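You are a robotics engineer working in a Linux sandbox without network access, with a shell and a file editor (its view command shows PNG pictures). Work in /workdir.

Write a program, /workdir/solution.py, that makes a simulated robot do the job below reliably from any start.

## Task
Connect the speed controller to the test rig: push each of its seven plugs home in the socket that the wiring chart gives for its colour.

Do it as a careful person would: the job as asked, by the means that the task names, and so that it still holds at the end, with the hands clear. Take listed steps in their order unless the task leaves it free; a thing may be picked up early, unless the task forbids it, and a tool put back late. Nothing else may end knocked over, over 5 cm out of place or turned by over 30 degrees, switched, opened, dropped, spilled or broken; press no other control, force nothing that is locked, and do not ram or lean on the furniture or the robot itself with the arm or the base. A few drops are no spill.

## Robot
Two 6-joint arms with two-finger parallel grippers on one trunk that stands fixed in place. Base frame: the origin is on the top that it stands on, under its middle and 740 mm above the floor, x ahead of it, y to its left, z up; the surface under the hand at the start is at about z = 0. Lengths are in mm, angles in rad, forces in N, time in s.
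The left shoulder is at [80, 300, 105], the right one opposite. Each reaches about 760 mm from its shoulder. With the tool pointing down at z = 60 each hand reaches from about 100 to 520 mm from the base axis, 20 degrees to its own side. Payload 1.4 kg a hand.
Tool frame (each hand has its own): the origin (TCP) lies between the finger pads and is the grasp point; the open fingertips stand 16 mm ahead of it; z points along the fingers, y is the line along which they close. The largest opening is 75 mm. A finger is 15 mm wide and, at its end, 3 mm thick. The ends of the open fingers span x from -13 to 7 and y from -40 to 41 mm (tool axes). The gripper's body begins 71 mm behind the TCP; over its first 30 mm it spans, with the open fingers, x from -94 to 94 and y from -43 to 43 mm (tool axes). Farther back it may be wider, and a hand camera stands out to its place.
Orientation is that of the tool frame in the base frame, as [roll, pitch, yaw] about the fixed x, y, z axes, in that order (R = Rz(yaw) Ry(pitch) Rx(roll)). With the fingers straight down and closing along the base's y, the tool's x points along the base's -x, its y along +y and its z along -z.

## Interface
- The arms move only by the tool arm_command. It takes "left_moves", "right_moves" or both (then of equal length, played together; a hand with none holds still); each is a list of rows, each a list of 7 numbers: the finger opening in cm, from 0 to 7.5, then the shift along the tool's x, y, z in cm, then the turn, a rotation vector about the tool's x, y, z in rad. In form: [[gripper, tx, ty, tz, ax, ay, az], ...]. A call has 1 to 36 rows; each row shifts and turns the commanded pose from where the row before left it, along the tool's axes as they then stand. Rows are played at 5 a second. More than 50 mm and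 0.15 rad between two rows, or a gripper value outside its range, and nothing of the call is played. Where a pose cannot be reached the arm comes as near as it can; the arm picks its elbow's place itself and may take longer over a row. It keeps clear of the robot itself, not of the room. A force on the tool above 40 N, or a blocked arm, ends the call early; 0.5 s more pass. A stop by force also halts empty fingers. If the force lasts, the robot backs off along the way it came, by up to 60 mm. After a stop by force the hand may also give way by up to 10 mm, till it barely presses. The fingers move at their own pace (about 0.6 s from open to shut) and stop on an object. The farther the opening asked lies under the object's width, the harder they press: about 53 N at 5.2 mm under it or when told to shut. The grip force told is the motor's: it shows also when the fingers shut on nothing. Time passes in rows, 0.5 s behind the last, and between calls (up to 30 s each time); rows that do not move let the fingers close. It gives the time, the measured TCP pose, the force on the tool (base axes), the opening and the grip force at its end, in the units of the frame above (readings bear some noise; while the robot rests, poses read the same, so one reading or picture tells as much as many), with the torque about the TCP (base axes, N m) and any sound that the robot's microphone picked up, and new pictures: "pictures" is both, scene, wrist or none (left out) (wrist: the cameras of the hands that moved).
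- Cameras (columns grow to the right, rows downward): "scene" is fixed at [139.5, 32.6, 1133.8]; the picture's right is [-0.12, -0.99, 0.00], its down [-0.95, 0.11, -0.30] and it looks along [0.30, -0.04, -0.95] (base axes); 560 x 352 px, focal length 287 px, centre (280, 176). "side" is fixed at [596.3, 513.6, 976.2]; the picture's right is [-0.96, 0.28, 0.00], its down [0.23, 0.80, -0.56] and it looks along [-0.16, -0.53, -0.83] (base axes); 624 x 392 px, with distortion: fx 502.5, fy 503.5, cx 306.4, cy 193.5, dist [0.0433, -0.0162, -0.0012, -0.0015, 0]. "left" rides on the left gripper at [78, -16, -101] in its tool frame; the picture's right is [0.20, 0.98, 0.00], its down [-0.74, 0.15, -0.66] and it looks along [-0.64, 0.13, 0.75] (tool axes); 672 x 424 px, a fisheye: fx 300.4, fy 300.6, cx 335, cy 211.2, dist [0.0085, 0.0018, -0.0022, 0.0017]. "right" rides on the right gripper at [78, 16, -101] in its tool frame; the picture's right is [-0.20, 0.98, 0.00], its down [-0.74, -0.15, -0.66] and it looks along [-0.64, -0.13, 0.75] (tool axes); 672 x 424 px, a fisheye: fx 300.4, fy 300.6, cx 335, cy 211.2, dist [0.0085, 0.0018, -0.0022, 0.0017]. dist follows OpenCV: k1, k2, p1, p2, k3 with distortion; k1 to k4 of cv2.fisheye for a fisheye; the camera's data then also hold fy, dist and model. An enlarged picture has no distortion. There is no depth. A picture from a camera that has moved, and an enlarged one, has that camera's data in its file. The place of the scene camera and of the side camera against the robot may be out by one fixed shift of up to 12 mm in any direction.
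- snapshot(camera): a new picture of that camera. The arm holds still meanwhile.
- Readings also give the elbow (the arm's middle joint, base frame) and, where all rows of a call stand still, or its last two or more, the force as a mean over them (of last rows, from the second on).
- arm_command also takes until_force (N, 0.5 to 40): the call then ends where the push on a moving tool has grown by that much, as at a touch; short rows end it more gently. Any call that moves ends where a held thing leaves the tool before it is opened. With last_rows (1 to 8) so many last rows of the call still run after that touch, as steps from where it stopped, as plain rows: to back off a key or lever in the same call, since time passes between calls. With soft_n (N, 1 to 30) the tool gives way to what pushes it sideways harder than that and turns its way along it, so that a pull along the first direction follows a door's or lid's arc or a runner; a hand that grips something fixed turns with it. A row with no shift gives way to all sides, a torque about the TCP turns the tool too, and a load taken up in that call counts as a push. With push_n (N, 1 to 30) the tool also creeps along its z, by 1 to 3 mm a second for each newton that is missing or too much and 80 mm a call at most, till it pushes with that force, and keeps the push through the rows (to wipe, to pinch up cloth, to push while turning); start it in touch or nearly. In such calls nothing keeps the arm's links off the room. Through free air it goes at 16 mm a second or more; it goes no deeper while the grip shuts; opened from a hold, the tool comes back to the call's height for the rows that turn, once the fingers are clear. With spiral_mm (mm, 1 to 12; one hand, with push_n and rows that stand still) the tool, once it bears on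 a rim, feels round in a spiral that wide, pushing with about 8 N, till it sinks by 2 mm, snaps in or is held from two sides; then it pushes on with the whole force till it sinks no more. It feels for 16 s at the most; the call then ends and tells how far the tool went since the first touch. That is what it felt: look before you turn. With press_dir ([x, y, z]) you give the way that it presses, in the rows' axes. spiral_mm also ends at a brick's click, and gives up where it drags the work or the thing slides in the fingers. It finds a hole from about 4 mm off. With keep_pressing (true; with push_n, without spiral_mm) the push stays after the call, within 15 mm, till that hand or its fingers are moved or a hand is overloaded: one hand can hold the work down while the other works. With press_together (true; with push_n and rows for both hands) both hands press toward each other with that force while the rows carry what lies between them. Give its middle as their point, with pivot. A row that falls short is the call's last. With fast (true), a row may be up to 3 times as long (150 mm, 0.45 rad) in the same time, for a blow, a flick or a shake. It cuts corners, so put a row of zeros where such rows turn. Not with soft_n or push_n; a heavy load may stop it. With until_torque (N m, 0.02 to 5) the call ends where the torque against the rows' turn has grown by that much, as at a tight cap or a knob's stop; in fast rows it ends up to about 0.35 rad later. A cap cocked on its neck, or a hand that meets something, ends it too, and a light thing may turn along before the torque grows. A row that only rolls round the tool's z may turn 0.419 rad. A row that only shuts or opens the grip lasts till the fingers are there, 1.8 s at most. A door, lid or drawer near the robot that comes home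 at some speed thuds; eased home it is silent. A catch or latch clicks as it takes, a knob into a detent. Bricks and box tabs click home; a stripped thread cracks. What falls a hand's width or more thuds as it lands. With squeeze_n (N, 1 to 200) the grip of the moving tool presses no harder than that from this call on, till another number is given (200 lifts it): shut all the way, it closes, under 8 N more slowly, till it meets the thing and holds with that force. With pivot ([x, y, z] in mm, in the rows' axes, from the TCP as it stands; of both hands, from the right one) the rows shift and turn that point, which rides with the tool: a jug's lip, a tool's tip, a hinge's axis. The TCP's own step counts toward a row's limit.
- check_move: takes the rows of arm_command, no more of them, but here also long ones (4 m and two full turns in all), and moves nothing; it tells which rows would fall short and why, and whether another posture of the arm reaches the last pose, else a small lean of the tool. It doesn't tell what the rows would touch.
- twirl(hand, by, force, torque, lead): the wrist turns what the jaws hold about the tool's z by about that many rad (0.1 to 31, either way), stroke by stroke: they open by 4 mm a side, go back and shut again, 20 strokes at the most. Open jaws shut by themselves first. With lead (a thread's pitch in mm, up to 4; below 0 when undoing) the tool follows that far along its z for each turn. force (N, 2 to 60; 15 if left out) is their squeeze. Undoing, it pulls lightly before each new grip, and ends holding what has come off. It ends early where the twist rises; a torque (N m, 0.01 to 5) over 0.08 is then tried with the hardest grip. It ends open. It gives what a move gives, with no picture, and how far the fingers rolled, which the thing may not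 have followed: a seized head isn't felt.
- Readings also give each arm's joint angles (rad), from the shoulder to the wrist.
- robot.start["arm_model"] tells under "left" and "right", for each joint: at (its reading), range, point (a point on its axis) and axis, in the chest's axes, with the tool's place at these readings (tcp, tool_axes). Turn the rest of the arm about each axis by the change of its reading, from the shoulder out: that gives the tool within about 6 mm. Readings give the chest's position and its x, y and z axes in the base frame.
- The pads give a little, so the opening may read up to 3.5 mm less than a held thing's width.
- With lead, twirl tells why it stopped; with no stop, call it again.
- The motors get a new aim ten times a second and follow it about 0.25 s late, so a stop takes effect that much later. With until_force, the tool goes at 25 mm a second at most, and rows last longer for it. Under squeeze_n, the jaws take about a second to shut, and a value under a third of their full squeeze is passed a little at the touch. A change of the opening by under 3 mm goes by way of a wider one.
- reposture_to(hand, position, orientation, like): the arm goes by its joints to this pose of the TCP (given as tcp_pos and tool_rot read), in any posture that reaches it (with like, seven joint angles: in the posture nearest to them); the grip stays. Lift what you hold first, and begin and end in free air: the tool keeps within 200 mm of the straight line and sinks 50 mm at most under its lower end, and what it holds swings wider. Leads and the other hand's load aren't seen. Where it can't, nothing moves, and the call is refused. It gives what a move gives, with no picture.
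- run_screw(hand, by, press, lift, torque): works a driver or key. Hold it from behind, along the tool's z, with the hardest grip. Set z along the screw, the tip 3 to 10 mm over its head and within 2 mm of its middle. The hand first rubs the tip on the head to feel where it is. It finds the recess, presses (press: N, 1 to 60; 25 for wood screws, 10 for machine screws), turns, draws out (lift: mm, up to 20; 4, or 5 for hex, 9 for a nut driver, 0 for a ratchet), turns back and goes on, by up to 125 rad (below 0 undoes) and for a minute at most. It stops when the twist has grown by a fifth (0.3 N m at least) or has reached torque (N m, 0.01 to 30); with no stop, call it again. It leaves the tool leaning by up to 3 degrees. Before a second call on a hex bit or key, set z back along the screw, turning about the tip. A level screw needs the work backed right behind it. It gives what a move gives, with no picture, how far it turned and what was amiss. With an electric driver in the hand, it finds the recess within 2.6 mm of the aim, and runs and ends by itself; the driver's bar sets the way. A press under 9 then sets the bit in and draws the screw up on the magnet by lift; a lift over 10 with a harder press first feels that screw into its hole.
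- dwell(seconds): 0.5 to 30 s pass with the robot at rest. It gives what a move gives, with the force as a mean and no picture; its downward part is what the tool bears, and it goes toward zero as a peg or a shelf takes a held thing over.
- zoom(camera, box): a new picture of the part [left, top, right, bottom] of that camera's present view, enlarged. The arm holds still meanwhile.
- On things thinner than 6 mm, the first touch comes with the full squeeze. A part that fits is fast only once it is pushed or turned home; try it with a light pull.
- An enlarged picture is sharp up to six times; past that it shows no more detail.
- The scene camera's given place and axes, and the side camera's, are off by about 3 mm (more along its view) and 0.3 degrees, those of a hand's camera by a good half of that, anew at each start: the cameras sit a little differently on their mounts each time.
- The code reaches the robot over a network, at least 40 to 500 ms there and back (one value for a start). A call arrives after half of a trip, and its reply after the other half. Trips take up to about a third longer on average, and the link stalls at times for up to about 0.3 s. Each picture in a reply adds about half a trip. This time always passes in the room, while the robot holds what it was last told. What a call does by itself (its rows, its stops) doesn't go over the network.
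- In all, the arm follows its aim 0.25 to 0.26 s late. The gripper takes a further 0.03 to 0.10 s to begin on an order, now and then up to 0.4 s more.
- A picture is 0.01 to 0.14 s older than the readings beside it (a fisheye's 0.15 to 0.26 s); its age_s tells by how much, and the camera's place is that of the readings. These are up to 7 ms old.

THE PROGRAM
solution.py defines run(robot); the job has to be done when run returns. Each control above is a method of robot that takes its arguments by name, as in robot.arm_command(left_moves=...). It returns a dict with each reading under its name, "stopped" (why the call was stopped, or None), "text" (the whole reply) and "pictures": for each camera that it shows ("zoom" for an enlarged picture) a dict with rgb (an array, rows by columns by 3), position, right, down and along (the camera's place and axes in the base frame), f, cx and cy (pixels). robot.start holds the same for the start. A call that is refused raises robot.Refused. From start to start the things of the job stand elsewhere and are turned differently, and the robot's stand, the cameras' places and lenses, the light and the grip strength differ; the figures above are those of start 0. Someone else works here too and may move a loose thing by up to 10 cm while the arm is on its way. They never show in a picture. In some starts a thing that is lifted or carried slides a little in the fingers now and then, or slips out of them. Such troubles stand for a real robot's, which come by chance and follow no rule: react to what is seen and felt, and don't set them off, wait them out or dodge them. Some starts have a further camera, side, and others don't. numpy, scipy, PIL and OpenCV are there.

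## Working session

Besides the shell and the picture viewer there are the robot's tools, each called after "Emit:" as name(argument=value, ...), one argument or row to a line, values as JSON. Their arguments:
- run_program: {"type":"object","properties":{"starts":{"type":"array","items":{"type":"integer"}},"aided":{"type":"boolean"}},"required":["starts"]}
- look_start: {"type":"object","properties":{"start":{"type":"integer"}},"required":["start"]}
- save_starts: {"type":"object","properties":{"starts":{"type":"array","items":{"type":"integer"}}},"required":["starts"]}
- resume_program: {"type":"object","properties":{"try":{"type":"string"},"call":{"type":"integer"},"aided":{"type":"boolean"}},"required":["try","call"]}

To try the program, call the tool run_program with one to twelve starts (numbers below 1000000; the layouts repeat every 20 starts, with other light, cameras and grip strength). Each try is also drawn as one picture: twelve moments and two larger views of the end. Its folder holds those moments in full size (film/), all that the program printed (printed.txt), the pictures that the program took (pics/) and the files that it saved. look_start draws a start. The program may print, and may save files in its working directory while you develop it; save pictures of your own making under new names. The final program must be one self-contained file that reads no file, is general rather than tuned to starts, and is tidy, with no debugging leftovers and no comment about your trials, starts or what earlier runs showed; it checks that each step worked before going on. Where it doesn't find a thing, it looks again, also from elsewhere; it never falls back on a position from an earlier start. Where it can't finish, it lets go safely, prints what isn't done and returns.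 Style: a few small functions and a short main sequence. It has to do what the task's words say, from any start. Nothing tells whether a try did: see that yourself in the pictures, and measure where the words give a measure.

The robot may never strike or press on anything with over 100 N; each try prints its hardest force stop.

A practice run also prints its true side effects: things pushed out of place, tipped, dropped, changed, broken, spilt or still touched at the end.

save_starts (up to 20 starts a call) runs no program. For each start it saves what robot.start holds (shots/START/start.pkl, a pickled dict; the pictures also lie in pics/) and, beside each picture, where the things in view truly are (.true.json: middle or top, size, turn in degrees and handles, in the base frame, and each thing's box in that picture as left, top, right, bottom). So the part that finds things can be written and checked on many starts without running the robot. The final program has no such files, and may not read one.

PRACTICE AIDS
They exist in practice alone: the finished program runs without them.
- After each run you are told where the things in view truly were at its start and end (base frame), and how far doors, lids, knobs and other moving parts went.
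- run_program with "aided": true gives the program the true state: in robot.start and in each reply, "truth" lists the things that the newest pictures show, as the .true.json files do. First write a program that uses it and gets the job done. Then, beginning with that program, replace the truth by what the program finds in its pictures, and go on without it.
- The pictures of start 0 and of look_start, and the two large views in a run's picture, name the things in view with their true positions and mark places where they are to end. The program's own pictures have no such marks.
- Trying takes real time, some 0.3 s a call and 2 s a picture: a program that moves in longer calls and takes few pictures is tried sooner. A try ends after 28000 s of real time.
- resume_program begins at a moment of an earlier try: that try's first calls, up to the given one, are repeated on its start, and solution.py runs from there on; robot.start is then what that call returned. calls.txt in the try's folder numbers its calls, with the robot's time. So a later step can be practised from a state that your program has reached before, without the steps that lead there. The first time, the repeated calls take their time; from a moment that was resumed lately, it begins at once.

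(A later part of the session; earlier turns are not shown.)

Emit:
run_program(
  starts=[70,71,72,73,74,82,85,86,89,105,77,78],
)

```text
start 70: the program ran to its end; ended at 482 s after 282 calls; force stops 0; side effects: none; picture: runs/019_start70/film.png
truly, at the start (base frame, mm): green loom lead middle [329.0, -83.0, 4.0]; green loom plug middle [359.0, 9.0, 8.0], turned 4.0 degrees; purple loom lead middle [328.0, -142.0, 4.0]; purple loom plug middle [433.0, -105.0, 8.0], turned -6.0 degrees; yellow loom lead middle [279.0, -157.0, 4.0]; yellow loom plug middle [405.0, -214.0, 8.0], turned -97.0 degrees; orange loom lead middle [263.0, -192.0, 4.0]; orange loom plug middle [399.0, -274.0, 8.0], turned -88.0 degrees; blue loom lead middle [317.0, 149.0, 4.0]; blue loom plug middle [369.0, 76.0, 8.0], turned -176.0 degrees; red loom lead middle [306.0, 199.0, 4.0]; red loom plug middle [391.0, 157.0, 8.0], turned 177.0 degrees; white loom lead middle [260.0, 233.0, 4.0]; white loom plug middle [390.0, 321.0, 8.0], turned -97.0 degrees; scrap tray middle [335.0, 480.0, 13.0], turned -93.0 degrees; brass thumb nut middle [285.0, 662.0, 110.0], turned -90.0 degrees
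truly, at the end (base frame, mm): green loom lead middle [358.0, -82.0, 13.0]; green loom plug middle [483.0, -55.0, 38.0], turned -90.0 degrees; purple loom lead middle [330.0, -155.0, 11.0]; purple loom plug middle [483.0, -205.0, 38.0], turned -90.0 degrees; yellow loom lead middle [332.0, -125.0, 15.0]; yellow loom plug middle [483.0, -130.0, 38.0], turned -91.0 degrees; orange loom lead middle [348.0, -14.0, 12.0]; orange loom plug middle [483.0, 95.0, 38.0], turned -90.0 degrees; blue loom lead middle [346.0, 159.0, 15.0]; blue loom plug middle [483.0, 170.0, 38.0], turned -91.0 degrees; red loom lead middle [351.0, 110.0, 10.0]; red loom plug middle [483.0, 20.0, 38.0], turned -91.0 degrees; white loom lead middle [315.0, 205.0, 11.0]; white loom plug middle [483.0, 245.0, 38.0], turned -90.0 degrees; scrap tray middle [335.0, 480.0, 13.0], turned -93.0 degrees; brass thumb nut middle [285.0, 662.0, 110.0], turned -90.0 degrees
All seven plugs are home.
elbow room 98 b(r)bp(y)pgryoow cpu 67 s, robot 482 s, calls 282, pictures 72

start 71: the program ran to its end; ended at 771 s after 485 calls; force stops 0; side effects: none; picture: runs/019_start71/film.png
truly, at the start (base frame, mm): green loom lead middle [321.0, -101.0, 4.0]; green loom plug middle [370.0, -25.0, 8.0], turned -4.0 degrees; purple loom lead middle [305.0, -149.0, 4.0]; purple loom plug middle [379.0, -113.0, 8.0], turned 8.0 degrees; yellow loom lead middle [262.0, -162.0, 4.0]; yellow loom plug middle [374.0, -223.0, 8.0], turned -92.0 degrees; orange loom lead middle [291.0, -193.0, 6.0]; orange loom plug middle [437.0, -297.0, 8.0], turned -94.0 degrees; blue loom lead middle [317.0, 135.0, 4.0]; blue loom plug middle [345.0, 45.0, 8.0], turned -179.0 degrees; red loom lead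 middle [342.0, 178.0, 4.0]; red loom plug middle [450.0, 116.0, 8.0], turned 177.0 degrees; white loom lead middle [290.0, 218.0, 4.0]; white loom plug middle [446.0, 267.0, 8.0], turned -97.0 degrees; scrap tray middle [335.0, 480.0, 13.0], turned -93.0 degrees; brass thumb nut middle [285.0, 662.0, 110.0], turned -90.0 degrees
truly, at the end (base frame, mm): green loom lead middle [360.0, -83.0, 14.0]; green loom plug middle [483.0, -55.0, 38.0], turned -89.0 degrees; purple loom lead middle [379.0, -123.0, 24.0]; purple loom plug middle [483.0, -205.0, 38.0], turned -90.0 degrees; yellow loom lead middle [336.0, -125.0, 11.0]; yellow loom plug middle [483.0, -130.0, 38.0], turned -89.0 degrees; orange loom lead middle [354.0, -16.0, 14.0]; orange loom plug middle [483.0, 95.0, 38.0], turned -89.0 degrees; blue loom lead middle [346.0, 158.0, 15.0]; blue loom plug middle [483.0, 170.0, 38.0], turned -90.0 degrees; red loom lead middle [351.0, 108.0, 8.0]; red loom plug middle [483.0, 20.0, 38.0], turned -90.0 degrees; white loom lead middle [314.0, 205.0, 11.0]; white loom plug middle [483.0, 245.0, 38.0], turned -90.0 degrees; scrap tray middle [335.0, 480.0, 13.0], turned -93.0 degrees; brass thumb nut middle [285.0, 662.0, 110.0], turned -90.0 degrees
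yellow plug: it does not sit well in the fingers
yellow plug: it does not sit well in the fingers
yellow plug: it does not sit well in the fingers
yellow plug: the hand cannot get at it
yellow plug: the hand cannot get at it
yellow plug: the hand cannot get at it
yellow plug: the hand cannot get at it
yellow plug: the hand cannot get at it
yellow plug: the hand cannot get at it
All seven plugs are home.
elbow room 95 brp(y)pgyyywooyyyyyyyy cpu 116 s, robot 771 s, calls 485, pictures 121

start 72: the program ran to its end; ended at 655 s after 381 calls; force stops 0; side effects: none; picture: runs/019_start72/film.png
truly, at the start (base frame, mm): green loom lead middle [301.0, -110.0, 4.0]; green loom plug middle [335.0, -45.0, 8.0], turned 3.0 degrees; purple loom lead middle [309.0, -143.0, 4.0]; purple loom plug middle [391.0, -97.0, 8.0], turned -1.0 degrees; yellow loom lead middle [296.0, -153.0, 4.0]; yellow loom plug middle [435.0, -202.0, 8.0], turned -91.0 degrees; orange loom lead middle [241.0, -190.0, 4.0]; orange loom plug middle [360.0, -263.0, 8.0], turned -83.0 degrees; blue loom lead middle [306.0, 136.0, 4.0]; blue loom plug middle [327.0, 48.0, 8.0], turned -176.0 degrees; red loom lead middle [297.0, 192.0, 4.0]; red loom plug middle [380.0, 137.0, 8.0], turned -179.0 degrees; white loom lead middle [272.0, 214.0, 4.0]; white loom plug middle [416.0, 254.0, 8.0], turned -88.0 degrees; scrap tray middle [335.0, 480.0, 13.0], turned -93.0 degrees; brass thumb nut middle [285.0, 662.0, 110.0], turned -90.0 degrees
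truly, at the end (base frame, mm): green loom lead middle [360.0, -84.0, 14.0]; green loom plug middle [483.0, -55.0, 38.0], turned -89.0 degrees; purple loom lead middle [332.0, -158.0, 12.0]; purple loom plug middle [483.0, -205.0, 38.0], turned -89.0 degrees; yellow loom lead middle [329.0, -122.0, 12.0]; yellow loom plug middle [483.0, -130.0, 38.0], turned -90.0 degrees; orange loom lead middle [348.0, -15.0, 12.0]; orange loom plug middle [483.0, 95.0, 38.0], turned -90.0 degrees; blue loom lead middle [306.0, 136.0, 4.0]; blue loom plug middle [327.0, 48.0, 8.0], turned -176.0 degrees; red loom lead middle [353.0, 110.0, 12.0]; red loom plug middle [483.0, 20.0, 38.0], turned -90.0 degrees; white loom lead middle [314.0, 205.0, 11.0]; white loom plug middle [483.0, 245.0, 38.0], turned -90.0 degrees; scrap tray middle [335.0, 480.0, 13.0], turned -93.0 degrees; brass thumb nut middle [285.0, 662.0, 110.0], turned -90.0 degrees
blue plug: the hand cannot get at it
blue plug: the hand cannot get at it
blue plug: the hand cannot get at it
blue plug: the hand cannot get at it
blue plug: the hand cannot get at it
blue plug: the hand cannot get at it
blue plug: the hand cannot get at it
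blue plug: the hand cannot get at it
blue plug: the hand cannot get at it
blue plug: the hand cannot get at it
blue plug: the hand cannot get at it
blue plug: the hand cannot get at it
blue plug: the hand cannot get at it
blue plug: the hand cannot get at it
blue plug: the hand cannot get at it
blue plug: the hand cannot get at it
blue plug: the hand cannot get at it
blue plug: the hand cannot get at it
blue plug: the hand cannot get at it
blue plug: the hand cannot get at it
blue plug: the hand cannot get at it
Not connected: blue
elbow room 98 b(r)bbbp(y)pgywr(b)ro(b)oobbbbbbbbbbbbbbbb cpu 104 s, robot 655 s, calls 381, pictures 108

start 73: the program ran to its end; ended at 540 s after 285 calls; force stops 0; side effects: none; picture: runs/019_start73/film.png
truly, at the start (base frame, mm): green loom lead middle [332.0, -89.0, 4.0]; green loom plug middle [385.0, -2.0, 8.0], turned -8.0 degrees; purple loom lead middle [308.0, -146.0, 4.0]; purple loom plug middle [396.0, -105.0, 8.0], turned -6.0 degrees; yellow loom lead middle [291.0, -160.0, 4.0]; yellow loom plug middle [424.0, -223.0, 8.0], turned -85.0 degrees; orange loom lead middle [255.0, -193.0, 4.0]; orange loom plug middle [383.0, -279.0, 8.0], turned -94.0 degrees; blue loom lead middle [326.0, 145.0, 4.0]; blue loom plug middle [388.0, 71.0, 8.0], turned -179.0 degrees; red loom lead middle [307.0, 197.0, 4.0]; red loom plug middle [390.0, 152.0, 8.0], turned 176.0 degrees; white loom lead middle [265.0, 220.0, 4.0]; white loom plug middle [405.0, 279.0, 8.0], turned -84.0 degrees; scrap tray middle [335.0, 480.0, 13.0], turned -93.0 degrees; brass thumb nut middle [285.0, 662.0, 110.0], turned -90.0 degrees
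truly, at the end (base frame, mm): green loom lead middle [358.0, -83.0, 14.0]; green loom plug middle [483.0, -55.0, 38.0], turned -90.0 degrees; purple loom lead middle [330.0, -156.0, 12.0]; purple loom plug middle [483.0, -205.0, 38.0], turned -90.0 degrees; yellow loom lead middle [330.0, -123.0, 15.0]; yellow loom plug middle [483.0, -130.0, 38.0], turned -90.0 degrees; orange loom lead middle [349.0, -15.0, 12.0]; orange loom plug middle [483.0, 95.0, 38.0], turned -90.0 degrees; blue loom lead middle [346.0, 157.0, 15.0]; blue loom plug middle [483.0, 170.0, 38.0], turned -90.0 degrees; red loom lead middle [351.0, 109.0, 10.0]; red loom plug middle [483.0, 20.0, 38.0], turned -90.0 degrees; white loom lead middle [317.0, 206.0, 11.0]; white loom plug middle [483.0, 245.0, 38.0], turned -90.0 degrees; scrap tray middle [335.0, 480.0, 13.0], turned -93.0 degrees; brass thumb nut middle [285.0, 662.0, 110.0], turned -90.0 degrees
All seven plugs are home.
elbow room 77 b(r)bp(y)pgrywoo cpu 68 s, robot 540 s, calls 285, pictures 76

start 74: the program ran to its end; ended at 444 s after 258 calls; force stops 0; side effects: none; picture: runs/019_start74/film.png
truly, at the start (base frame, mm): green loom lead middle [319.0, -107.0, 4.0]; green loom plug middle [376.0, -40.0, 8.0], turned -6.0 degrees; purple loom lead middle [324.0, -140.0, 4.0]; purple loom plug middle [420.0, -97.0, 8.0], turned -2.0 degrees; yellow loom lead middle [264.0, -164.0, 4.0]; yellow loom plug middle [375.0, -228.0, 8.0], turned -89.0 degrees; orange loom lead middle [271.0, -188.0, 4.0]; orange loom plug middle [419.0, -274.0, 8.0], turned -94.0 degrees; blue loom lead middle [326.0, 137.0, 4.0]; blue loom plug middle [377.0, 52.0, 8.0], turned -174.0 degrees; red loom lead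 middle [317.0, 194.0, 4.0]; red loom plug middle [411.0, 146.0, 8.0], turned 178.0 degrees; white loom lead middle [262.0, 234.0, 4.0]; white loom plug middle [393.0, 324.0, 8.0], turned -97.0 degrees; scrap tray middle [335.0, 480.0, 13.0], turned -93.0 degrees; brass thumb nut middle [285.0, 662.0, 110.0], turned -90.0 degrees
truly, at the end (base frame, mm): green loom lead middle [359.0, -83.0, 14.0]; green loom plug middle [483.0, -55.0, 38.0], turned -90.0 degrees; purple loom lead middle [329.0, -155.0, 11.0]; purple loom plug middle [483.0, -205.0, 38.0], turned -90.0 degrees; yellow loom lead middle [334.0, -125.0, 14.0]; yellow loom plug middle [483.0, -130.0, 38.0], turned -90.0 degrees; orange loom lead middle [347.0, -14.0, 12.0]; orange loom plug middle [483.0, 95.0, 38.0], turned -89.0 degrees; blue loom lead middle [346.0, 158.0, 15.0]; blue loom plug middle [483.0, 170.0, 38.0], turned -90.0 degrees; red loom lead middle [350.0, 109.0, 10.0]; red loom plug middle [483.0, 20.0, 38.0], turned -90.0 degrees; white loom lead middle [314.0, 205.0, 11.0]; white loom plug middle [483.0, 245.0, 38.0], turned -90.0 degrees; scrap tray middle [335.0, 480.0, 13.0], turned -93.0 degrees; brass thumb nut middle [285.0, 662.0, 110.0], turned -90.0 degrees
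All seven plugs are home.
elbow room 54 b(r)bpgryoow cpu 58 s, robot 444 s, calls 258, pictures 69

start 82: the program ran to its end; ended at 500 s after 290 calls; force stops 0; side effects: none; picture: runs/019_start82/film.png
truly, at the start (base frame, mm): green loom lead middle [326.0, -43.0, 4.0]; green loom plug middle [371.0, 41.0, 8.0], turned -3.0 degrees; purple loom lead middle [337.0, -98.0, 4.0]; purple loom plug middle [441.0, -76.0, 8.0], turned 0.0 degrees; yellow loom lead middle [297.0, -112.0, 4.0]; yellow loom plug middle [429.0, -180.0, 8.0], turned -85.0 degrees; orange loom lead middle [281.0, -142.0, 4.0]; orange loom plug middle [426.0, -225.0, 8.0], turned -85.0 degrees; blue loom lead middle [308.0, 205.0, 4.0]; blue loom plug middle [355.0, 140.0, 8.0], turned -179.0 degrees; red loom lead middle [317.0, 240.0, 4.0]; red loom plug middle [409.0, 184.0, 8.0], turned -180.0 degrees; white loom lead middle [276.0, 268.0, 4.0]; white loom plug middle [423.0, 311.0, 8.0], turned -98.0 degrees; scrap tray middle [335.0, 530.0, 13.0], turned -93.0 degrees
truly, at the end (base frame, mm): green loom lead middle [359.0, -33.0, 14.0]; green loom plug middle [483.0, -5.0, 38.0], turned -90.0 degrees; purple loom lead middle [331.0, -106.0, 11.0]; purple loom plug middle [483.0, -155.0, 38.0], turned -90.0 degrees; yellow loom lead middle [331.0, -75.0, 15.0]; yellow loom plug middle [483.0, -80.0, 38.0], turned -89.0 degrees; orange loom lead middle [348.0, 36.0, 12.0]; orange loom plug middle [483.0, 145.0, 38.0], turned -90.0 degrees; blue loom lead middle [347.0, 209.0, 15.0]; blue loom plug middle [483.0, 220.0, 38.0], turned -90.0 degrees; red loom lead middle [351.0, 160.0, 10.0]; red loom plug middle [483.0, 70.0, 38.0], turned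 -91.0 degrees; white loom lead middle [316.0, 255.0, 11.0]; white loom plug middle [483.0, 295.0, 38.0], turned -90.0 degrees; scrap tray middle [335.0, 530.0, 13.0], turned -93.0 degrees
All seven plugs are home.
elbow room 19 gb(r)brp(y)pwyoo cpu 67 s, robot 500 s, calls 290, pictures 76

start 85: the program ran to its end; ended at 469 s after 277 calls; force stops 0; side effects: none; picture: runs/019_start85/film.png
truly, at the start (base frame, mm): green loom lead middle [225.0, -83.0, 4.0]; green loom plug middle [257.0, 11.0, 8.0], turned -4.0 degrees; purple loom lead middle [212.0, -151.0, 4.0]; purple loom plug middle [297.0, -123.0, 8.0], turned 4.0 degrees; yellow loom lead middle [192.0, -160.0, 4.0]; yellow loom plug middle [325.0, -227.0, 8.0], turned -91.0 degrees; orange loom lead middle [161.0, -190.0, 4.0]; orange loom plug middle [296.0, -265.0, 8.0], turned -89.0 degrees; blue loom lead middle [209.0, 153.0, 4.0]; blue loom plug middle [247.0, 85.0, 8.0], turned 175.0 degrees; red loom lead middle [210.0, 197.0, 4.0]; red loom plug middle [293.0, 151.0, 8.0], turned 174.0 degrees; white loom lead middle [186.0, 231.0, 4.0]; white loom plug middle [332.0, 326.0, 8.0], turned -91.0 degrees; scrap tray middle [235.0, 480.0, 13.0], turned -93.0 degrees; motor leaflet middle [489.0, 700.0, 133.0], turned -90.0 degrees
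truly, at the end (base frame, mm): green loom lead middle [257.0, -82.0, 14.0]; green loom plug middle [383.0, -55.0, 38.0], turned -90.0 degrees; purple loom lead middle [232.0, -157.0, 11.0]; purple loom plug middle [383.0, -205.0, 38.0], turned -90.0 degrees; yellow loom lead middle [236.0, -124.0, 13.0]; yellow loom plug middle [383.0, -130.0, 38.0], turned -90.0 degrees; orange loom lead middle [246.0, -14.0, 13.0]; orange loom plug middle [383.0, 95.0, 38.0], turned -91.0 degrees; blue loom lead middle [247.0, 159.0, 15.0]; blue loom plug middle [383.0, 170.0, 38.0], turned -91.0 degrees; red loom lead middle [251.0, 109.0, 10.0]; red loom plug middle [383.0, 20.0, 38.0], turned -90.0 degrees; white loom lead middle [214.0, 204.0, 11.0]; white loom plug middle [383.0, 245.0, 38.0], turned -90.0 degrees; scrap tray middle [235.0, 480.0, 13.0], turned -93.0 degrees; brass thumb nut middle [185.0, 662.0, 110.0], turned -90.0 degrees
All seven plugs are home.
elbow room 41 gb(r)brp(y)pyow cpu 70 s, robot 468 s, calls 277, pictures 75

start 86: the program ran to its end; ended at 532 s after 323 calls; force stops 0; side effects: none; picture: runs/019_start86/film.png
truly, at the start (base frame, mm): green loom lead middle [319.0, -137.0, 4.0]; green loom plug middle [346.0, -47.0, 8.0], turned -3.0 degrees; purple loom lead middle [344.0, -174.0, 4.0]; purple loom plug middle [443.0, -112.0, 8.0], turned 3.0 degrees; yellow loom lead middle [282.0, -207.0, 4.0]; yellow loom plug middle [410.0, -261.0, 8.0], turned -94.0 degrees; orange loom lead middle [258.0, -239.0, 4.0]; orange loom plug middle [391.0, -315.0, 8.0], turned -94.0 degrees; blue loom lead middle [312.0, 98.0, 4.0]; blue loom plug middle [351.0, 23.0, 8.0], turned -180.0 degrees; red loom lead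 middle [336.0, 132.0, 4.0]; red loom plug middle [453.0, 75.0, 8.0], turned -174.0 degrees; white loom lead middle [262.0, 178.0, 4.0]; white loom plug middle [398.0, 263.0, 8.0], turned -85.0 degrees; scrap tray middle [335.0, 430.0, 13.0], turned -93.0 degrees; motor end cover middle [285.0, 650.0, 92.0], turned -90.0 degrees
truly, at the end (base frame, mm): green loom lead middle [358.0, -133.0, 13.0]; green loom plug middle [483.0, -105.0, 38.0], turned -90.0 degrees; purple loom lead middle [329.0, -205.0, 11.0]; purple loom plug middle [483.0, -255.0, 38.0], turned -89.0 degrees; yellow loom lead middle [332.0, -175.0, 16.0]; yellow loom plug middle [483.0, -180.0, 38.0], turned -89.0 degrees; orange loom lead middle [348.0, -65.0, 12.0]; orange loom plug middle [483.0, 45.0, 38.0], turned -90.0 degrees; blue loom lead middle [347.0, 109.0, 15.0]; blue loom plug middle [483.0, 120.0, 38.0], turned -91.0 degrees; red loom lead middle [350.0, 59.0, 10.0]; red loom plug middle [483.0, -30.0, 38.0], turned -91.0 degrees; white loom lead middle [316.0, 155.0, 11.0]; white loom plug middle [483.0, 195.0, 38.0], turned -90.0 degrees; scrap tray middle [335.0, 430.0, 13.0], turned -93.0 degrees; motor end cover middle [285.0, 650.0, 92.0], turned -90.0 degrees
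All seven plugs are home.
elbow room 152 b(r)bp(y)pgryoow cpu 74 s, robot 532 s, calls 323, pictures 80

start 89: the program ran to its end; ended at 536 s after 260 calls; force stops 0; side effects: none; picture: runs/019_start89/film.png
truly, at the start (base frame, mm): green loom lead middle [283.0, -93.0, 4.0]; green loom plug middle [329.0, -11.0, 8.0], turned 4.0 degrees; purple loom lead middle [273.0, -140.0, 4.0]; purple loom plug middle [362.0, -94.0, 8.0], turned 5.0 degrees; yellow loom lead middle [245.0, -148.0, 5.0]; yellow loom plug middle [381.0, -179.0, 8.0], turned -92.0 degrees; orange loom lead middle [198.0, -194.0, 4.0]; orange loom plug middle [321.0, -288.0, 8.0], turned -94.0 degrees; blue loom lead middle [244.0, 154.0, 4.0]; blue loom plug middle [278.0, 87.0, 8.0], turned -173.0 degrees; red loom lead middle [283.0, 183.0, 4.0]; red loom plug middle [406.0, 135.0, 8.0], turned -175.0 degrees; white loom lead middle [226.0, 232.0, 4.0]; white loom plug middle [367.0, 319.0, 8.0], turned -96.0 degrees; scrap tray middle [285.0, 480.0, 13.0], turned -93.0 degrees; brass thumb nut middle [235.0, 662.0, 110.0], turned -90.0 degrees
truly, at the end (base frame, mm): green loom lead middle [309.0, -83.0, 14.0]; green loom plug middle [433.0, -55.0, 38.0], turned -90.0 degrees; purple loom lead middle [280.0, -155.0, 11.0]; purple loom plug middle [433.0, -205.0, 38.0], turned -90.0 degrees; yellow loom lead middle [282.0, -125.0, 16.0]; yellow loom plug middle [433.0, -130.0, 38.0], turned -90.0 degrees; orange loom lead middle [296.0, -15.0, 13.0]; orange loom plug middle [433.0, 95.0, 38.0], turned -89.0 degrees; blue loom lead middle [297.0, 159.0, 15.0]; blue loom plug middle [433.0, 170.0, 38.0], turned -90.0 degrees; red loom lead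 middle [297.0, 107.0, 10.0]; red loom plug middle [433.0, 20.0, 38.0], turned -90.0 degrees; white loom lead middle [264.0, 205.0, 10.0]; white loom plug middle [433.0, 245.0, 38.0], turned -90.0 degrees; scrap tray middle [285.0, 480.0, 13.0], turned -93.0 degrees; brass thumb nut middle [235.0, 662.0, 110.0], turned -90.0 degrees
All seven plugs are home.
elbow room 71 b(r)bp(y)pgrywo cpu 65 s, robot 536 s, calls 260, pictures 69

start 105: the program ran to its end; ended at 587 s after 293 calls; force stops 0; side effects: none; picture: runs/019_start105/film.png
truly, at the start (base frame, mm): green loom lead middle [225.0, -83.0, 4.0]; green loom plug middle [257.0, 11.0, 8.0], turned -4.0 degrees; purple loom lead middle [212.0, -151.0, 4.0]; purple loom plug middle [297.0, -123.0, 8.0], turned 4.0 degrees; yellow loom lead middle [192.0, -160.0, 4.0]; yellow loom plug middle [325.0, -227.0, 8.0], turned -91.0 degrees; orange loom lead middle [161.0, -190.0, 4.0]; orange loom plug middle [296.0, -265.0, 8.0], turned -89.0 degrees; blue loom lead middle [209.0, 153.0, 4.0]; blue loom plug middle [247.0, 85.0, 8.0], turned 175.0 degrees; red loom lead middle [210.0, 197.0, 4.0]; red loom plug middle [293.0, 151.0, 8.0], turned 174.0 degrees; white loom lead middle [186.0, 231.0, 4.0]; white loom plug middle [332.0, 326.0, 8.0], turned -91.0 degrees; scrap tray middle [235.0, 480.0, 13.0], turned -93.0 degrees; motor leaflet middle [489.0, 700.0, 133.0], turned -90.0 degrees
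truly, at the end (base frame, mm): green loom lead middle [257.0, -83.0, 14.0]; green loom plug middle [383.0, -55.0, 38.0], turned -90.0 degrees; purple loom lead middle [233.0, -158.0, 12.0]; purple loom plug middle [383.0, -205.0, 38.0], turned -89.0 degrees; yellow loom lead middle [231.0, -123.0, 12.0]; yellow loom plug middle [383.0, -130.0, 38.0], turned -90.0 degrees; orange loom lead middle [248.0, -14.0, 12.0]; orange loom plug middle [383.0, 95.0, 38.0], turned -89.0 degrees; blue loom lead middle [247.0, 159.0, 15.0]; blue loom plug middle [383.0, 170.0, 38.0], turned -90.0 degrees; red loom lead middle [251.0, 109.0, 10.0]; red loom plug middle [383.0, 20.0, 38.0], turned -90.0 degrees; white loom lead middle [214.0, 204.0, 10.0]; white loom plug middle [383.0, 245.0, 38.0], turned -90.0 degrees; scrap tray middle [235.0, 480.0, 13.0], turned -93.0 degrees; brass thumb nut middle [185.0, 662.0, 110.0], turned -90.0 degrees
yellow plug: it does not sit well in the fingers
All seven plugs are home.
elbow room 65 gb(r)brp(y)pyyow cpu 74 s, robot 587 s, calls 293, pictures 79

start 77: the program ran to its end; ended at 592 s after 292 calls; force stops 0; side effects: none; picture: runs/019_start77/film.png
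truly, at the start (base frame, mm): green loom lead middle [304.0, -99.0, 4.0]; green loom plug middle [332.0, -19.0, 8.0], turned -7.0 degrees; purple loom lead middle [341.0, -129.0, 4.0]; purple loom plug middle [444.0, -77.0, 8.0], turned 4.0 degrees; yellow loom lead middle [290.0, -155.0, 4.0]; yellow loom plug middle [423.0, -199.0, 8.0], turned -85.0 degrees; orange loom lead middle [257.0, -193.0, 4.0]; orange loom plug middle [387.0, -284.0, 8.0], turned -96.0 degrees; blue loom lead middle [329.0, 149.0, 4.0]; blue loom plug middle [384.0, 79.0, 8.0], turned 177.0 degrees; red loom lead middle [345.0, 189.0, 4.0]; red loom plug middle [454.0, 148.0, 8.0], turned 174.0 degrees; white loom lead middle [295.0, 226.0, 4.0]; white loom plug middle [447.0, 305.0, 8.0], turned -95.0 degrees; scrap tray middle [335.0, 480.0, 13.0], turned -93.0 degrees; brass thumb nut middle [285.0, 662.0, 110.0], turned -90.0 degrees
truly, at the end (base frame, mm): green loom lead middle [359.0, -83.0, 14.0]; green loom plug middle [483.0, -55.0, 38.0], turned -90.0 degrees; purple loom lead middle [330.0, -154.0, 11.0]; purple loom plug middle [483.0, -205.0, 38.0], turned -90.0 degrees; yellow loom lead middle [332.0, -124.0, 15.0]; yellow loom plug middle [483.0, -130.0, 38.0], turned -90.0 degrees; orange loom lead middle [349.0, -15.0, 12.0]; orange loom plug middle [483.0, 95.0, 38.0], turned -90.0 degrees; blue loom lead middle [347.0, 159.0, 15.0]; blue loom plug middle [483.0, 170.0, 38.0], turned -90.0 degrees; red loom lead middle [351.0, 109.0, 10.0]; red loom plug middle [483.0, 20.0, 38.0], turned -90.0 degrees; white loom lead middle [314.0, 205.0, 11.0]; white loom plug middle [483.0, 245.0, 38.0], turned -90.0 degrees; scrap tray middle [335.0, 480.0, 13.0], turned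 -93.0 degrees; brass thumb nut middle [285.0, 662.0, 110.0], turned -90.0 degrees
green plug: it does not sit well in the fingers
All seven plugs are home.
elbow room 92 b(r)bp(y)pggrywoo cpu 71 s, robot 592 s, calls 292, pictures 76

start 78: the program ran to its end; ended at 627 s after 300 calls; force stops 0; side effects: none; picture: runs/019_start78/film.png
truly, at the start (base frame, mm): green loom lead middle [327.0, -101.0, 4.0]; green loom plug middle [374.0, -26.0, 8.0], turned 5.0 degrees; purple loom lead middle [332.0, -138.0, 4.0]; purple loom plug middle [433.0, -94.0, 8.0], turned -2.0 degrees; yellow loom lead middle [306.0, -149.0, 4.0]; yellow loom plug middle [447.0, -192.0, 8.0], turned -94.0 degrees; orange loom lead middle [256.0, -192.0, 4.0]; orange loom plug middle [385.0, -274.0, 8.0], turned -91.0 degrees; blue loom lead middle [330.0, 135.0, 4.0]; blue loom plug middle [383.0, 48.0, 8.0], turned -174.0 degrees; red loom lead middle [341.0, 185.0, 4.0]; red loom plug middle [455.0, 134.0, 8.0], turned -179.0 degrees; white loom lead middle [266.0, 233.0, 4.0]; white loom plug middle [400.0, 329.0, 8.0], turned -91.0 degrees; scrap tray middle [335.0, 480.0, 13.0], turned -93.0 degrees; brass thumb nut middle [285.0, 662.0, 110.0], turned -90.0 degrees
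truly, at the end (base frame, mm): green loom lead middle [359.0, -83.0, 14.0]; green loom plug middle [483.0, -55.0, 38.0], turned -90.0 degrees; purple loom lead middle [330.0, -156.0, 11.0]; purple loom plug middle [483.0, -205.0, 38.0], turned -90.0 degrees; yellow loom lead middle [332.0, -124.0, 16.0]; yellow loom plug middle [483.0, -130.0, 38.0], turned -90.0 degrees; orange loom lead middle [349.0, -15.0, 12.0]; orange loom plug middle [483.0, 95.0, 38.0], turned -89.0 degrees; blue loom lead middle [346.0, 158.0, 15.0]; blue loom plug middle [483.0, 170.0, 38.0], turned -90.0 degrees; red loom lead middle [351.0, 108.0, 10.0]; red loom plug middle [483.0, 20.0, 38.0], turned -90.0 degrees; white loom lead middle [314.0, 205.0, 11.0]; white loom plug middle [483.0, 245.0, 38.0], turned -90.0 degrees; scrap tray middle [335.0, 480.0, 13.0], turned -93.0 degrees; brass thumb nut middle [285.0, 662.0, 110.0], turned -90.0 degrees
All seven plugs are home.
elbow room 90 b(r)bp(y)pgryoow cpu 72 s, robot 627 s, calls 300, pictures 76
```

```bash
cd /workdir && cp -r src src_019 && head -60 runs/019_start72/notes.txt | cut -c1-200; grep -h "mount shift\|rig share" runs/019_*/notes.txt | cut -c1-150
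```

```text
    mount shift [[-1.1, 0.1, -0.2], [-1.2, -0.1, -0.7], [-1.5, 0.1, -0.1]]
    mount shift [[1.8, -0.4, 1.1], [1.4, -0.4, 0.8], [1.7, -0.4, 1.1]]
right rig share 1.00
left rig share 1.00
    rig [24] 0.96 [-2.5  1.9 -2.6  0.3  0.1 -0.2]
    rig [25] 0.99 [-0.5 -0.   0.5  0.1  0.1  0. ]
    rig [26] 0.98 [-0.1  0.2  0.2  0.1  0.   0. ]
chart ['red', 'orange', 'yellow', 'green', 'blue', 'purple'] [3 4 1 2 5 0] [[72.0, 71.0, 57.0, 63.0, 57.0, 74.0], [94.0, 97.0, 93.0, 94.0, 97.0, 92.0]]
    rig [31] 1.00 [-0.1 -0.8  0.2  0.2 -0.4 -0.2]
    see [31] white 1.06 [-79.6 234.3   7.9  -0.1   1.8]
    see [31] blue 0.8 [-163.1   33.4    7.8    0.2  -85.9]
    see [31] red 0.89 [-109.4  122.9    8.2    0.1  -88.7]
    rig [34] 1.00 [-3.6 -0.4  0.5  0.9  0.2 -0.2]
    see [34] yellow 0.8 [ -60.2 -222.1    8.     0.1   -0.4]
    see [34] green 0.7 [-153.5  -71.     7.9   -0.    93.1]
    see [34] purple 0.86 [ -98.5 -123.     7.9   -0.1   88.2]
    see [34] orange 0.84 [-134.9 -283.4    8.1    0.     6.7]
== blue subject red left blockers ['red']
    rig [37] 1.00 [-0.1 -0.3  0.2 -0.1 -0.3 -0.3]
    see [37] white 1.01 [-79.6 234.4   7.9  -0.2   2. ]
    see [37] blue 0.8 [-163.2   33.5    7.9   -0.   -86.1]
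    see [37] red 0.89 [-109.4  122.9    8.2    0.   -88.9]
    spot [-110   60    8] wish [-109.4  122.9] room [[24.6 37.1 34.9 33.2]]
    rig [39] 0.99 [ 2.3  1.7 -1.1 -0.1  0.2  0.2]
    plug [39] 0.77 [ 0.6 -0.2 -0.1 -0.4  0.3 -0.5] opening 36
    closed 20.1 [-0.1 -0.4 -0.1  0.1  0.2 -0.1]
    carried [-1.3  0.6  0.9] gap 20.1
    rig [47] 1.00 [ 0.4 -1.1  0.8 -0.1 -0.3  0. ]
    see [47] white 0.92 [-79.3 234.6   7.9  -0.3   1.9]
    see [47] green 0.88 [-153.7  -71.6    7.7    0.1   93.1]
    see [47] blue 0.79 [-163.1   34.3    8.     0.1  -86.1]
    see [47] purple 0.91 [ -98.6 -123.5    7.8    0.2   88.8]
    see [47] red 0.87 [-109.4   61.7    8.1   -0.1  -95.2]
== blue subject blue left blockers []
    rig [49] 1.00 [ 0.7 -1.   0.4 -0.3 -0.2 -0. ]
    see [49] white 0.92 [-79.5 234.4   7.9  -0.3   2. ]
    see [49] green 0.87 [-153.6  -71.6    7.7    0.1   93.1]
    see [49] blue 0.8 [-163.1   34.2    8.     0.1  -86.1]
    see [49] purple 0.91 [ -98.5 -123.5    7.8    0.1   88.9]
    see [49] red 0.87 [-109.4   61.7    8.1   -0.1  -95.3]
!! blue the hand cannot get at it
    rig [53] 1.00 [ 1.1 -1.2  0.1 -0.  -0.2  0. ]
    see [53] white 0.9 [-79.3 234.4   7.9  -0.3   2.1]
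    see [53] green 0.88 [-153.6  -71.5    7.7    0.1   93.1]
    see [53] blue 0.8 [-163.    34.3    8.     0.1  -86.1]
    see [53] purple 0.9 [ -98.4 -123.4    7.7    0.2   89. ]
    see [53] red 0.87 [-109.3   61.7    8.1   -0.1  -95.3]
== blue subject blue left blockers []
    rig [55] 1.00 [ 0.7 -0.6  0.2 -0.2 -0.1 -0. ]
    see [55] white 0.93 [-79.5 234.4   7.9  -0.3   1.9]
    see [55] green 0.87 [-153.6  -71.6    7.7    0.1   93.1]
    see [55] blue 0.8 [-163.1   34.1    8.     0.1  -86. ]
    see [55] purple 0.9 [ -98.5 -123.5    7.8    0.1   89. ]
    see [55] red 0.87 [-109.4   61.7    8.2   -0.1  -95.3]
!! blue the hand cannot get at it
    rig [59] 1.00 [ 0.5 -0.2  0.2 -0.1 -0.1 -0.1]
    see [59] white 0.87 [-79.5 234.5   7.9  -0.3   1.9]
    see [59] green 0.88 [-153.6  -71.6    7.7    0.1   93.1]
    see [59] blue 0.8 [-163.1   34.1    8.     0.1  -86. ]
    see [59] purple 0.91 [ -98.5 -123.5    7.7    0.2   88.9]
    mount shift [[0.5, 2.5, 3.2], [-0.4, 2.6, 3.1], [0.7, 2.4, 3.2]]
    mount shift [[-0.2, -2.0, 2.2], [-0.3, -2.1, 2.4], [-0.2, -2.1, 2.4]]
right rig share 0.85
right rig share 1.00
left rig share 0.91
left rig share 1.00
    mount shift [[1.6, 0.3, 2.0], [2.1, 0.6, 3.1], [2.0, 0.5, 2.8]]
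    mount shift [[1.0, 0.5, -0.2], [0.9, 0.5, -0.2], [1.1, 0.6, -0.4]]
right rig share 1.00
left rig share 1.00
    mount shift [[-0.7, -0.1, 1.1], [-0.7, 0.3, 2.4], [-0.5, 0.0, 1.6]]
    mount shift [[0.2, -1.6, 1.8], [0.4, -1.6, 2.1], [0.2, -1.6, 1.8]]
right rig share 1.00
left rig share 1.00
    mount shift [[-1.1, 0.1, -0.2], [-1.2, -0.1, -0.7], [-1.5, 0.1, -0.1]]
    mount shift [[1.8, -0.4, 1.1], [1.4, -0.4, 0.8], [1.7, -0.4, 1.1]]
right rig share 1.00
left rig share 1.00
    mount shift [[0.4, 2.3, 3.9], [0.2, 2.7, 4.8], [0.2, 2.2, 3.6]]
    mount shift [[1.9, -1.0, 0.7], [1.9, -1.1, 0.9], [1.9, -1.0, 0.7]]
right rig share 1.00
left rig share 1.00
    mount shift [[0.3, -0.1, 1.7], [1.4, -0.1, 2.2], [1.5, -0.1, 2.4]]
    mount shift [[-0.1, -0.5, 0.6], [-0.3, -0.5, 0.3], [-0.1, -0.5, 0.6]]
right rig share 1.00
left rig share 1.00
    mount shift [[1.6, -1.6, 2.2], [1.5, -1.3, 3.0], [1.2, -1.6, 2.4]]
    mount shift [[-0.8, -1.6, 1.9], [-2.0, -1.7, 1.6], [-0.8, -1.6, 1.9]]
right rig share 1.00
left rig share 1.00
    mount shift [[-2.0, 1.0, 1.0], [0.7, 0.5, 0.7], [0.7, 0.2, -0.1]]
    mount shift [[-1.0, -2.7, 2.2], [-1.2, -2.9, 2.7], [-1.1, -2.6, 2.0]]
right rig share 1.00
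left rig share 1.00
    mount shift [[0.0, -1.2, 0.9], [0.2, -1.6, -0.2], [0.2, -1.4, 0.4]]
    mount shift [[-4.7, -1.0, 3.7], [-4.7, -1.0, 3.7], [-4.8, -1.0, 3.6]]
right rig share 0.99
left rig share 1.00
    mount shift [[0.6, -1.3, 1.3], [-0.6, -1.0, 1.5], [0.5, -1.1, 1.6]]
    mount shift [[-0.2, 1.2, -0.0], [-0.3, 1.2, -0.3], [-0.2, 1.2, -0.0]]
right rig share 0.87
right rig share 1.00
left rig share 0.93
left rig share 1.00
    mount shift [[-0.2, -0.4, -1.2], [-0.9, -0.5, -2.0], [-0.2, -0.5, -1.5]]
    mount shift [[-1.5, 0.2, 1.9], [-1.7, 0.2, 1.9], [-1.8, 0.3, 1.6]]
right rig share 1.00
left rig share 0.99
    mount shift [[2.5, 1.7, 1.1], [2.1, 2.3, 2.6], [2.2, 1.8, 1.0]]
    mount shift [[1.1, -0.4, 1.3], [1.2, -0.3, 1.1], [1.1, -0.4, 1.3]]
right rig share 0.99
left rig share 1.00
```

```bash
cd /workdir && awk '/== yellow/{f=1} f' runs/019_start71/notes.txt | grep -v "see \[.*\(white\|orange\)" | cut -c1-180 | head -150
```

```text
== yellow subject yellow right blockers []
    rig [166] 0.98 [-0.8  1.3 -0.8 -0.2  0.1 -0. ]
    see [166] yellow 0.7 [ -70.2 -215.6    8.     0.1   11.7]
    rig [168] 0.96 [ 1.5  0.5 -0.7 -0.1 -0.4 -0. ]
    plug [168] 0.6 [-0.   0.2  0.4 -0.1  0.1 -1.2] opening 36
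    closed 20.0 [-0.6 -0.4  1.1 -0.   0.  -0.1]
    carried [ 0.6 -1.1  1. ] gap 20.0
    in hand [177] 0.55/0.61 [-0.3 -0.2  0.7  1.7] gap 20.0
    rig [178] 0.94 [-0.3 -1.9  0.4  0.4  0.1  0.2]
    in hand [181] 1.05/0.48 None gap 20.0
!! yellow it does not sit well in the fingers
    carried [-0.9  0.8  0.5] gap 20.0
    rig [187] 0.96 [-1.6 -0.7 -0.3 -0.1  0.2  0.1]
    rig [189] 0.98 [-0.7 -0.3 -0.4 -0.1  0.1 -0. ]
    rig [192] 1.00 [-0.7 -0.4 -0.8  0.1  0.1 -0.2]
    rig [194] 1.00 [-1.8  0.1 -0.5 -0.1  0.2 -0. ]
    rig [197] 0.98 [-1.2  0.2  0.1 -0.2  0.3 -0.3]
    see [197] yellow 0.54 [ -69.4 -205.8    8.1    0.     9.6]
== yellow subject yellow right blockers []
    rig [199] 0.97 [-0.7  0.5 -1.  -0.1  0.1  0.1]
    rig [201] 0.98 [ 0.8  0.8 -0.4 -0.2 -0.2 -0.1]
    plug [201] 0.28 [-3.   0.2  2.3 -1.6 14.2 -2.9] opening 36
    closed 19.9 [-0.9  0.4  1.2 -0.1 -0.1  0.1]
    carried [ 0.1 -0.2  0.4] gap 19.9
    in hand [210] 0.84/0.49 None gap 19.9
!! yellow it does not sit well in the fingers
    carried [-0.6  0.8  0.9] gap 19.9
    rig [216] 0.97 [-1.3 -0.2 -0.7 -0.2  0.1  0.1]
    see [216] yellow 0.5 [ -65.2 -204.4    7.9   -0.1    1. ]
== yellow subject yellow right blockers []
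    rig [218] 0.97 [-0.9 -0.4 -0.4  0.   0.2 -0. ]
    see [218] yellow 0.49 [ -65.3 -204.3    7.9   -0.1    0.6]
    rig [220] 0.97 [ 0.6 -1.  -0.3 -0.  -0.2  0.1]
    plug [220] 0.65 [-0.4  1.2 -0.2 -0.3  0.1  3.6] opening 36
    closed 20.2 [-0.5 -1.1  0.3  0.2 -0.   0.1]
    carried [-1.4 -1.1 -0.2] gap 20.2
    in hand [227] 0.84/0.58 [-0.2 -0.1 -1.7  0.9] gap 20.2
    rig [228] 0.97 [-0.1 -0.5  0.4  0.1  0.2  0.1]
    in hand [231] 1.05/0.54 [-0.6 -0.1 -4.6 12.7] gap 20.2
    rig [232] 0.96 [ 0.6  0.5 -0.2 -0.   0.1 -0. ]
    tip [-13.6   0.1   0. ] 2
    press [-11.   0.   0.] (1, 2, 2) tip [-8.8 -1.1  1.9] [-3.1 -2.2 -0.4]
    press [-11.    0.8  -1.3] (1, 2, 2) tip [-8.9 -0.8  1.9] [-3.3 -0.3 -0.3]
    press [-8.   1.3 -2.7] (3, 4, 4) tip [-8.  -0.8 -0.6] [-5.8 -1.4 -1. ]
    press [-6.   1.9 -2.2] (5, 6, 6, 6) tip [-7.3 -1.2 -1.3] [-7.3 -1.5 -0.4]
    press [-6.   2.7 -1.4] (2, 6, 6, 6) tip [-6.9 -1.1 -2.5] [-8.  -2.  -0.6]
    press [-18   0   0] (-4.0, 0, 0) tip [-17.3   0.   -3.5] [ 0.1 -1.6 -0.2]
    in hand [244] 1.05/0.33 None gap 20.1
!! yellow it does not sit well in the fingers
    carried [-0.8  0.7  0.1] gap 20.1
    rig [250] 0.97 [-1.4 -0.6 -0.4 -0.1  0.1  0.1]
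    see [250] yellow 0.73 [ -67.3 -200.9    8.     0.1    0.5]
== white subject white left blockers []
    rig [253] 0.99 [ 0.5 -0.5 -0.4  0.2  0.  -0.3]
    rig [255] 1.00 [ 1.4 -0.8 -0.1 -0.1  0.  -0.1]
    plug [255] 1.03 [ 0.9  0.3 -0.5 -0.6 -0.1  0. ] opening 36
    closed 19.8 [-0.3 -0.8 -0.1  0.1 -0.2 -0.2]
    carried [0.3 0.4 0.2] gap 19.8
    in hand [260] 1.13/0.85 [-0.2  0.4  0.8  1.5] gap 19.8
    rig [261] 0.94 [ 0.3  0.7 -0.3  0.   0.1 -0.1]
    in hand [264] 1.13/0.91 [-0.9  0.2  0.9  1.3] gap 19.8
    rig [265] 0.97 [ 0.8 -2.2 -0.2 -0.   0.1  0.1]
    tip [-14.8  -0.3  -0.2] 0
    press [-11.   0.   0.] (1, 2, 2) tip [-9.3 -0.1  0.2] [-1.3 -1.  -0.3]
    press [-11.    0.1  -0.2] (1, 2, 2) tip [-9.3 -0.1  0.3] [-2.9 -0.2 -0.9]
    press [-8.   0.1 -0.4] (3, 4, 4) tip [-6.   0.4  0.6] [-4.9  0.6 -0.5]
  *[269] 452s  heard: snap
    press [0 0 0] (15.0, 15.0, 0) tip [-0.4 -1.5  0.6] [ 2.4 -0.7  1.7]
    press [-0.4 -1.5  0.6] (-4.0, -4.0) tip [-1.5 -2.3 -0.6] [4.6 0.9 2. ]
    press [-0.4 -1.5  0.6] (0, 0) tip [-0.4 -1.7  0.4] [ 0.8  0.3 -0.8]
    press [0 0 0] (8, 8, 0, 0) tip [-0.3 -0.3  0.4] [ 2.6 -0.8 -1.2]
== orange subject orange right blockers []
    rig [278] 0.98 [-0.3  0.3 -0.4  0.1  0.   0.1]
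    spot [-120  -10    8] wish [-120.  -15.] room [[28.6 41.2 54.2 48. ]]
    rig [280] 0.00 [-3.6  5.4 11.2 -2.6 -0.5  3. ]
    rig [280] 1.00 [ 0.9  1.7 -0.6 -0.   0.   0. ]
    plug [280] 0.75 [ 0.9 -0.6 -0.   0.3  0.5  1.7] opening 36
    closed 20.1 [-0.5 -0.  -1.1  0.1 -0.3  0. ]
    carried [ 0.1 -0.1 -0.4] gap 20.1
    rig [290] 0.98 [ 0.2  0.9  0.2  0.1 -0.1 -0.2]
    see [290] yellow 0.45 [ -67.  -200.5    8.     0.     3.5]
== orange subject orange left blockers []
    rig [293] 0.97 [-1.5  0.3 -0.5  0.1  0.3  0. ]
    see [293] yellow 0.62 [ -67.5 -200.3    8.    -0.     3. ]
    rig [295] 0.97 [-0.2 -2.1  0.8 -0.2  0.1 -0.2]
    plug [295] 0.61 [ 1.   1.3 -0.2 -0.2  0.1  0.3] opening 36
    closed 20.4 [-0.4 -0.3 -0.3  0.1 -0.1 -0. ]
    carried [0.5 0.7 0.4] gap 20.4
    in hand [303] 1.13/0.93 [-0.6  0.3  0.9  1.6] gap 20.4
    rig [304] 0.96 [ 0.1 -0.5  0.1 -0.   0.1  0.1]
    in hand [307] 1.14/0.91 [-1.4  0.2  1.2  1.6] gap 20.4
    rig [308] 0.98 [ 0.7 -0.4 -0.   0.1  0.2  0. ]
    tip [-14.   -0.2  -0.4] 0
    press [-11.   0.   0.] (1, 2, 2) tip [-9.2  0.4 -0.2] [-3.4  0.2 -0.5]
    press [-11.   -0.3   0.2] (1, 2, 2) tip [-9.2  0.5 -0.2] [-2.4  0.8  0.1]
    press [-8.  -0.6  0.3] (3, 4, 4) tip [-6.2  0.8  0.3] [-3.3  0.5  0.2]
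  *[312] 538s  heard: snap
    press [0 0 0] (15.0, 15.0, 0) tip [-0.1  0.2 -0.2] [ 1.3 -1.1  0.9]
    press [-0.1  0.2 -0.2] (-4.0, -4.0) tip [-2.3 -3.  -1. ] [ 2.5 -0.1  2.4]
    press [-0.1  0.2 -0.2] (0, 0) tip [0.4 0.4 0. ] [ 1.3 -2.   1.6]
    press [0 0 0] (8, 8, 0, 0) tip [ 0.3  0.5 -0.4] [-1.9  1.9 -0.3]
== yellow subject yellow right blockers []
    rig [321] 0.97 [-1.2 -0.1 -0.5 -0.2  0.2  0.2]
    see [321] yellow 0.69 [ -67.  -201.     8.     0.    -0.2]
    rig [323] 0.99 [ 0.7 -0.1 -0.3 -0.1 -0.2 -0. ]
    plug [323] 0.64 [ 0.   0.9  0.1 -0.1 -0.   3.6] opening 36
    closed 20.4 [ 0.3  0.7 -1.2 -0.2 -0.2 -0.2]
    carried [0.4 0.1 0.6] gap 20.3
    in hand [329] 0.93/0.63 [-0.  -0.1 -1.8  1.8] gap 20.3
    rig [330] 0.97 [-0.2 -0.7  0.2  0.1  0.1  0.2]
    in hand [333] 1.04/0.70 [-0.2 -0.1 -1.7  1.9] gap 20.3
    rig [334] 0.96 [ 0.8  0.7 -0.3 -0.   0.1 -0.1]
    tip [-14.8   1.   -1.1] 4
    press [-11.   0.   0.] (1, 2, 2) tip [-11.6   1.8  -1.1] [-3.6  0.2 -0.3]
    press [-11.   -1.2   0.8] (1, 2, 2) tip [-11.5   1.5  -1.2] [-2.9  0.4 -0.7]
    press [-8.  -2.3  1.6] (3, 4, 4) tip [-10.8   1.4  -0.7] [-6.8 -1.2 -1.2]
    press [-6.  -3.2  2.1] (5, 6, 6, 6) tip [-9.8  1.6 -0.4] [-7.2 -0.1  0.2]
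    press [-6.  -4.4  2.4] (2, 6, 6, 6) tip [-9.7  1.3 -0.4] [-9.5  0.1 -1.7]
    press [-18   0   0] (-4.0, 0, 0) tip [-16.9   3.   -2.4] [-0.2  0.5  0. ]
    in hand [348] 0.98/0.70 [ 0.3 -0.1 -2.   2.3] gap 20.3
    rig [349] 0.98 [-0.1 -0.2  0.2  0.   0.1  0.1]
    in hand [351] 0.33/0.56 [-0.  -0.1 -1.8  2. ] gap 20.3
    rig [352] 0.96 [ 0.5  1.8 -0.4 -0.   0.1 -0.1]
    tip [-14.   -0.3  -0.4] 1
    press [-11.   0.   0.] (1, 2, 2) tip [-10.4  -0.7   0.6] [-1.5  0.3 -0.7]
    press [-11.    0.5  -0.4] (1, 2, 2) tip [-10.4  -0.5   0.4] [-1.7 -0.8 -0.5]
    press [-8.   0.8 -0.7] (3, 4, 4) tip [-8.2 -0.6  0.6] [-5.3 -0.8 -0.2]
    press [-6.   1.2 -1.2] (5, 6, 6, 6) tip [-5.7 -0.8  0.7] [-9.4 -1.6 -0.9]
    press [0 0 0] (15.0, 15.0, 0) tip [-6.  -0.7  0.1] [-0.7  1.3  1.7]
    press [0 0 0] (18.0, 18.0, 0) tip [-5.9 -0.2 -0.4] [-4.1 -1.9  0.4]
    press [0 0 0] (21.0, 21.0, 0) tip [-6.  -0.4  0. ] [-0.2  0.4  1.1]
    press [-6.  -0.4  0. ] (-4.0, -4.0) tip [-26.9  -2.8 -11.1] [0.4 0.1 0. ]
    press [-6.  -0.4  0. ] (0, 0) tip [-12.   -0.6  -2. ] [-2.5 -1.  -0.3]
    press [0 0 0] (8, 8, 0, 0) tip [-11.6  -0.9  -2.7] [-1.8 -0.1  0.5]
    rig [368] 0.93 [ 0.  -0.5  0.1 -0.1  0.2  0.1]
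  check [368] yellow 0.64/0.36 None
    rig [370] 0.94 [ 0.6  1.5 -0.5 -0.  -0.  -0.1]
  check [370] yellow 0.56/0.35 None
    rig [372] 0.94 [-1.1 -0.7 -0.3  0.1  0.1  0.1]
    see [372] yellow 0.53 [ -22.9 -142.6    7.9    0.1 -175.7]
== yellow subject yellow right blockers []
    rig [374] 0.96 [-0.4  0.  -0.5 -0.1  0.1  0.1]
    see [374] yellow 0.57 [ -22.2 -143.9    7.9    0.1 -171.6]
!! yellow the hand cannot get at it
    rig [378] 0.95 [-0.3  0.3 -0.5 -0.   0.1 -0.2]
    see [378] yellow 0.58 [ -29.4 -145.4    8.    -0.    15.8]
== yellow subject yellow right blockers []
    rig [380] 0.96 [ 0.6  1.4 -0.9  0.1  0.1  0. ]
    see [380] yellow 0.57 [ -22.2 -144.2    8.     0.  -171. ]
!! yellow the hand cannot get at it
```

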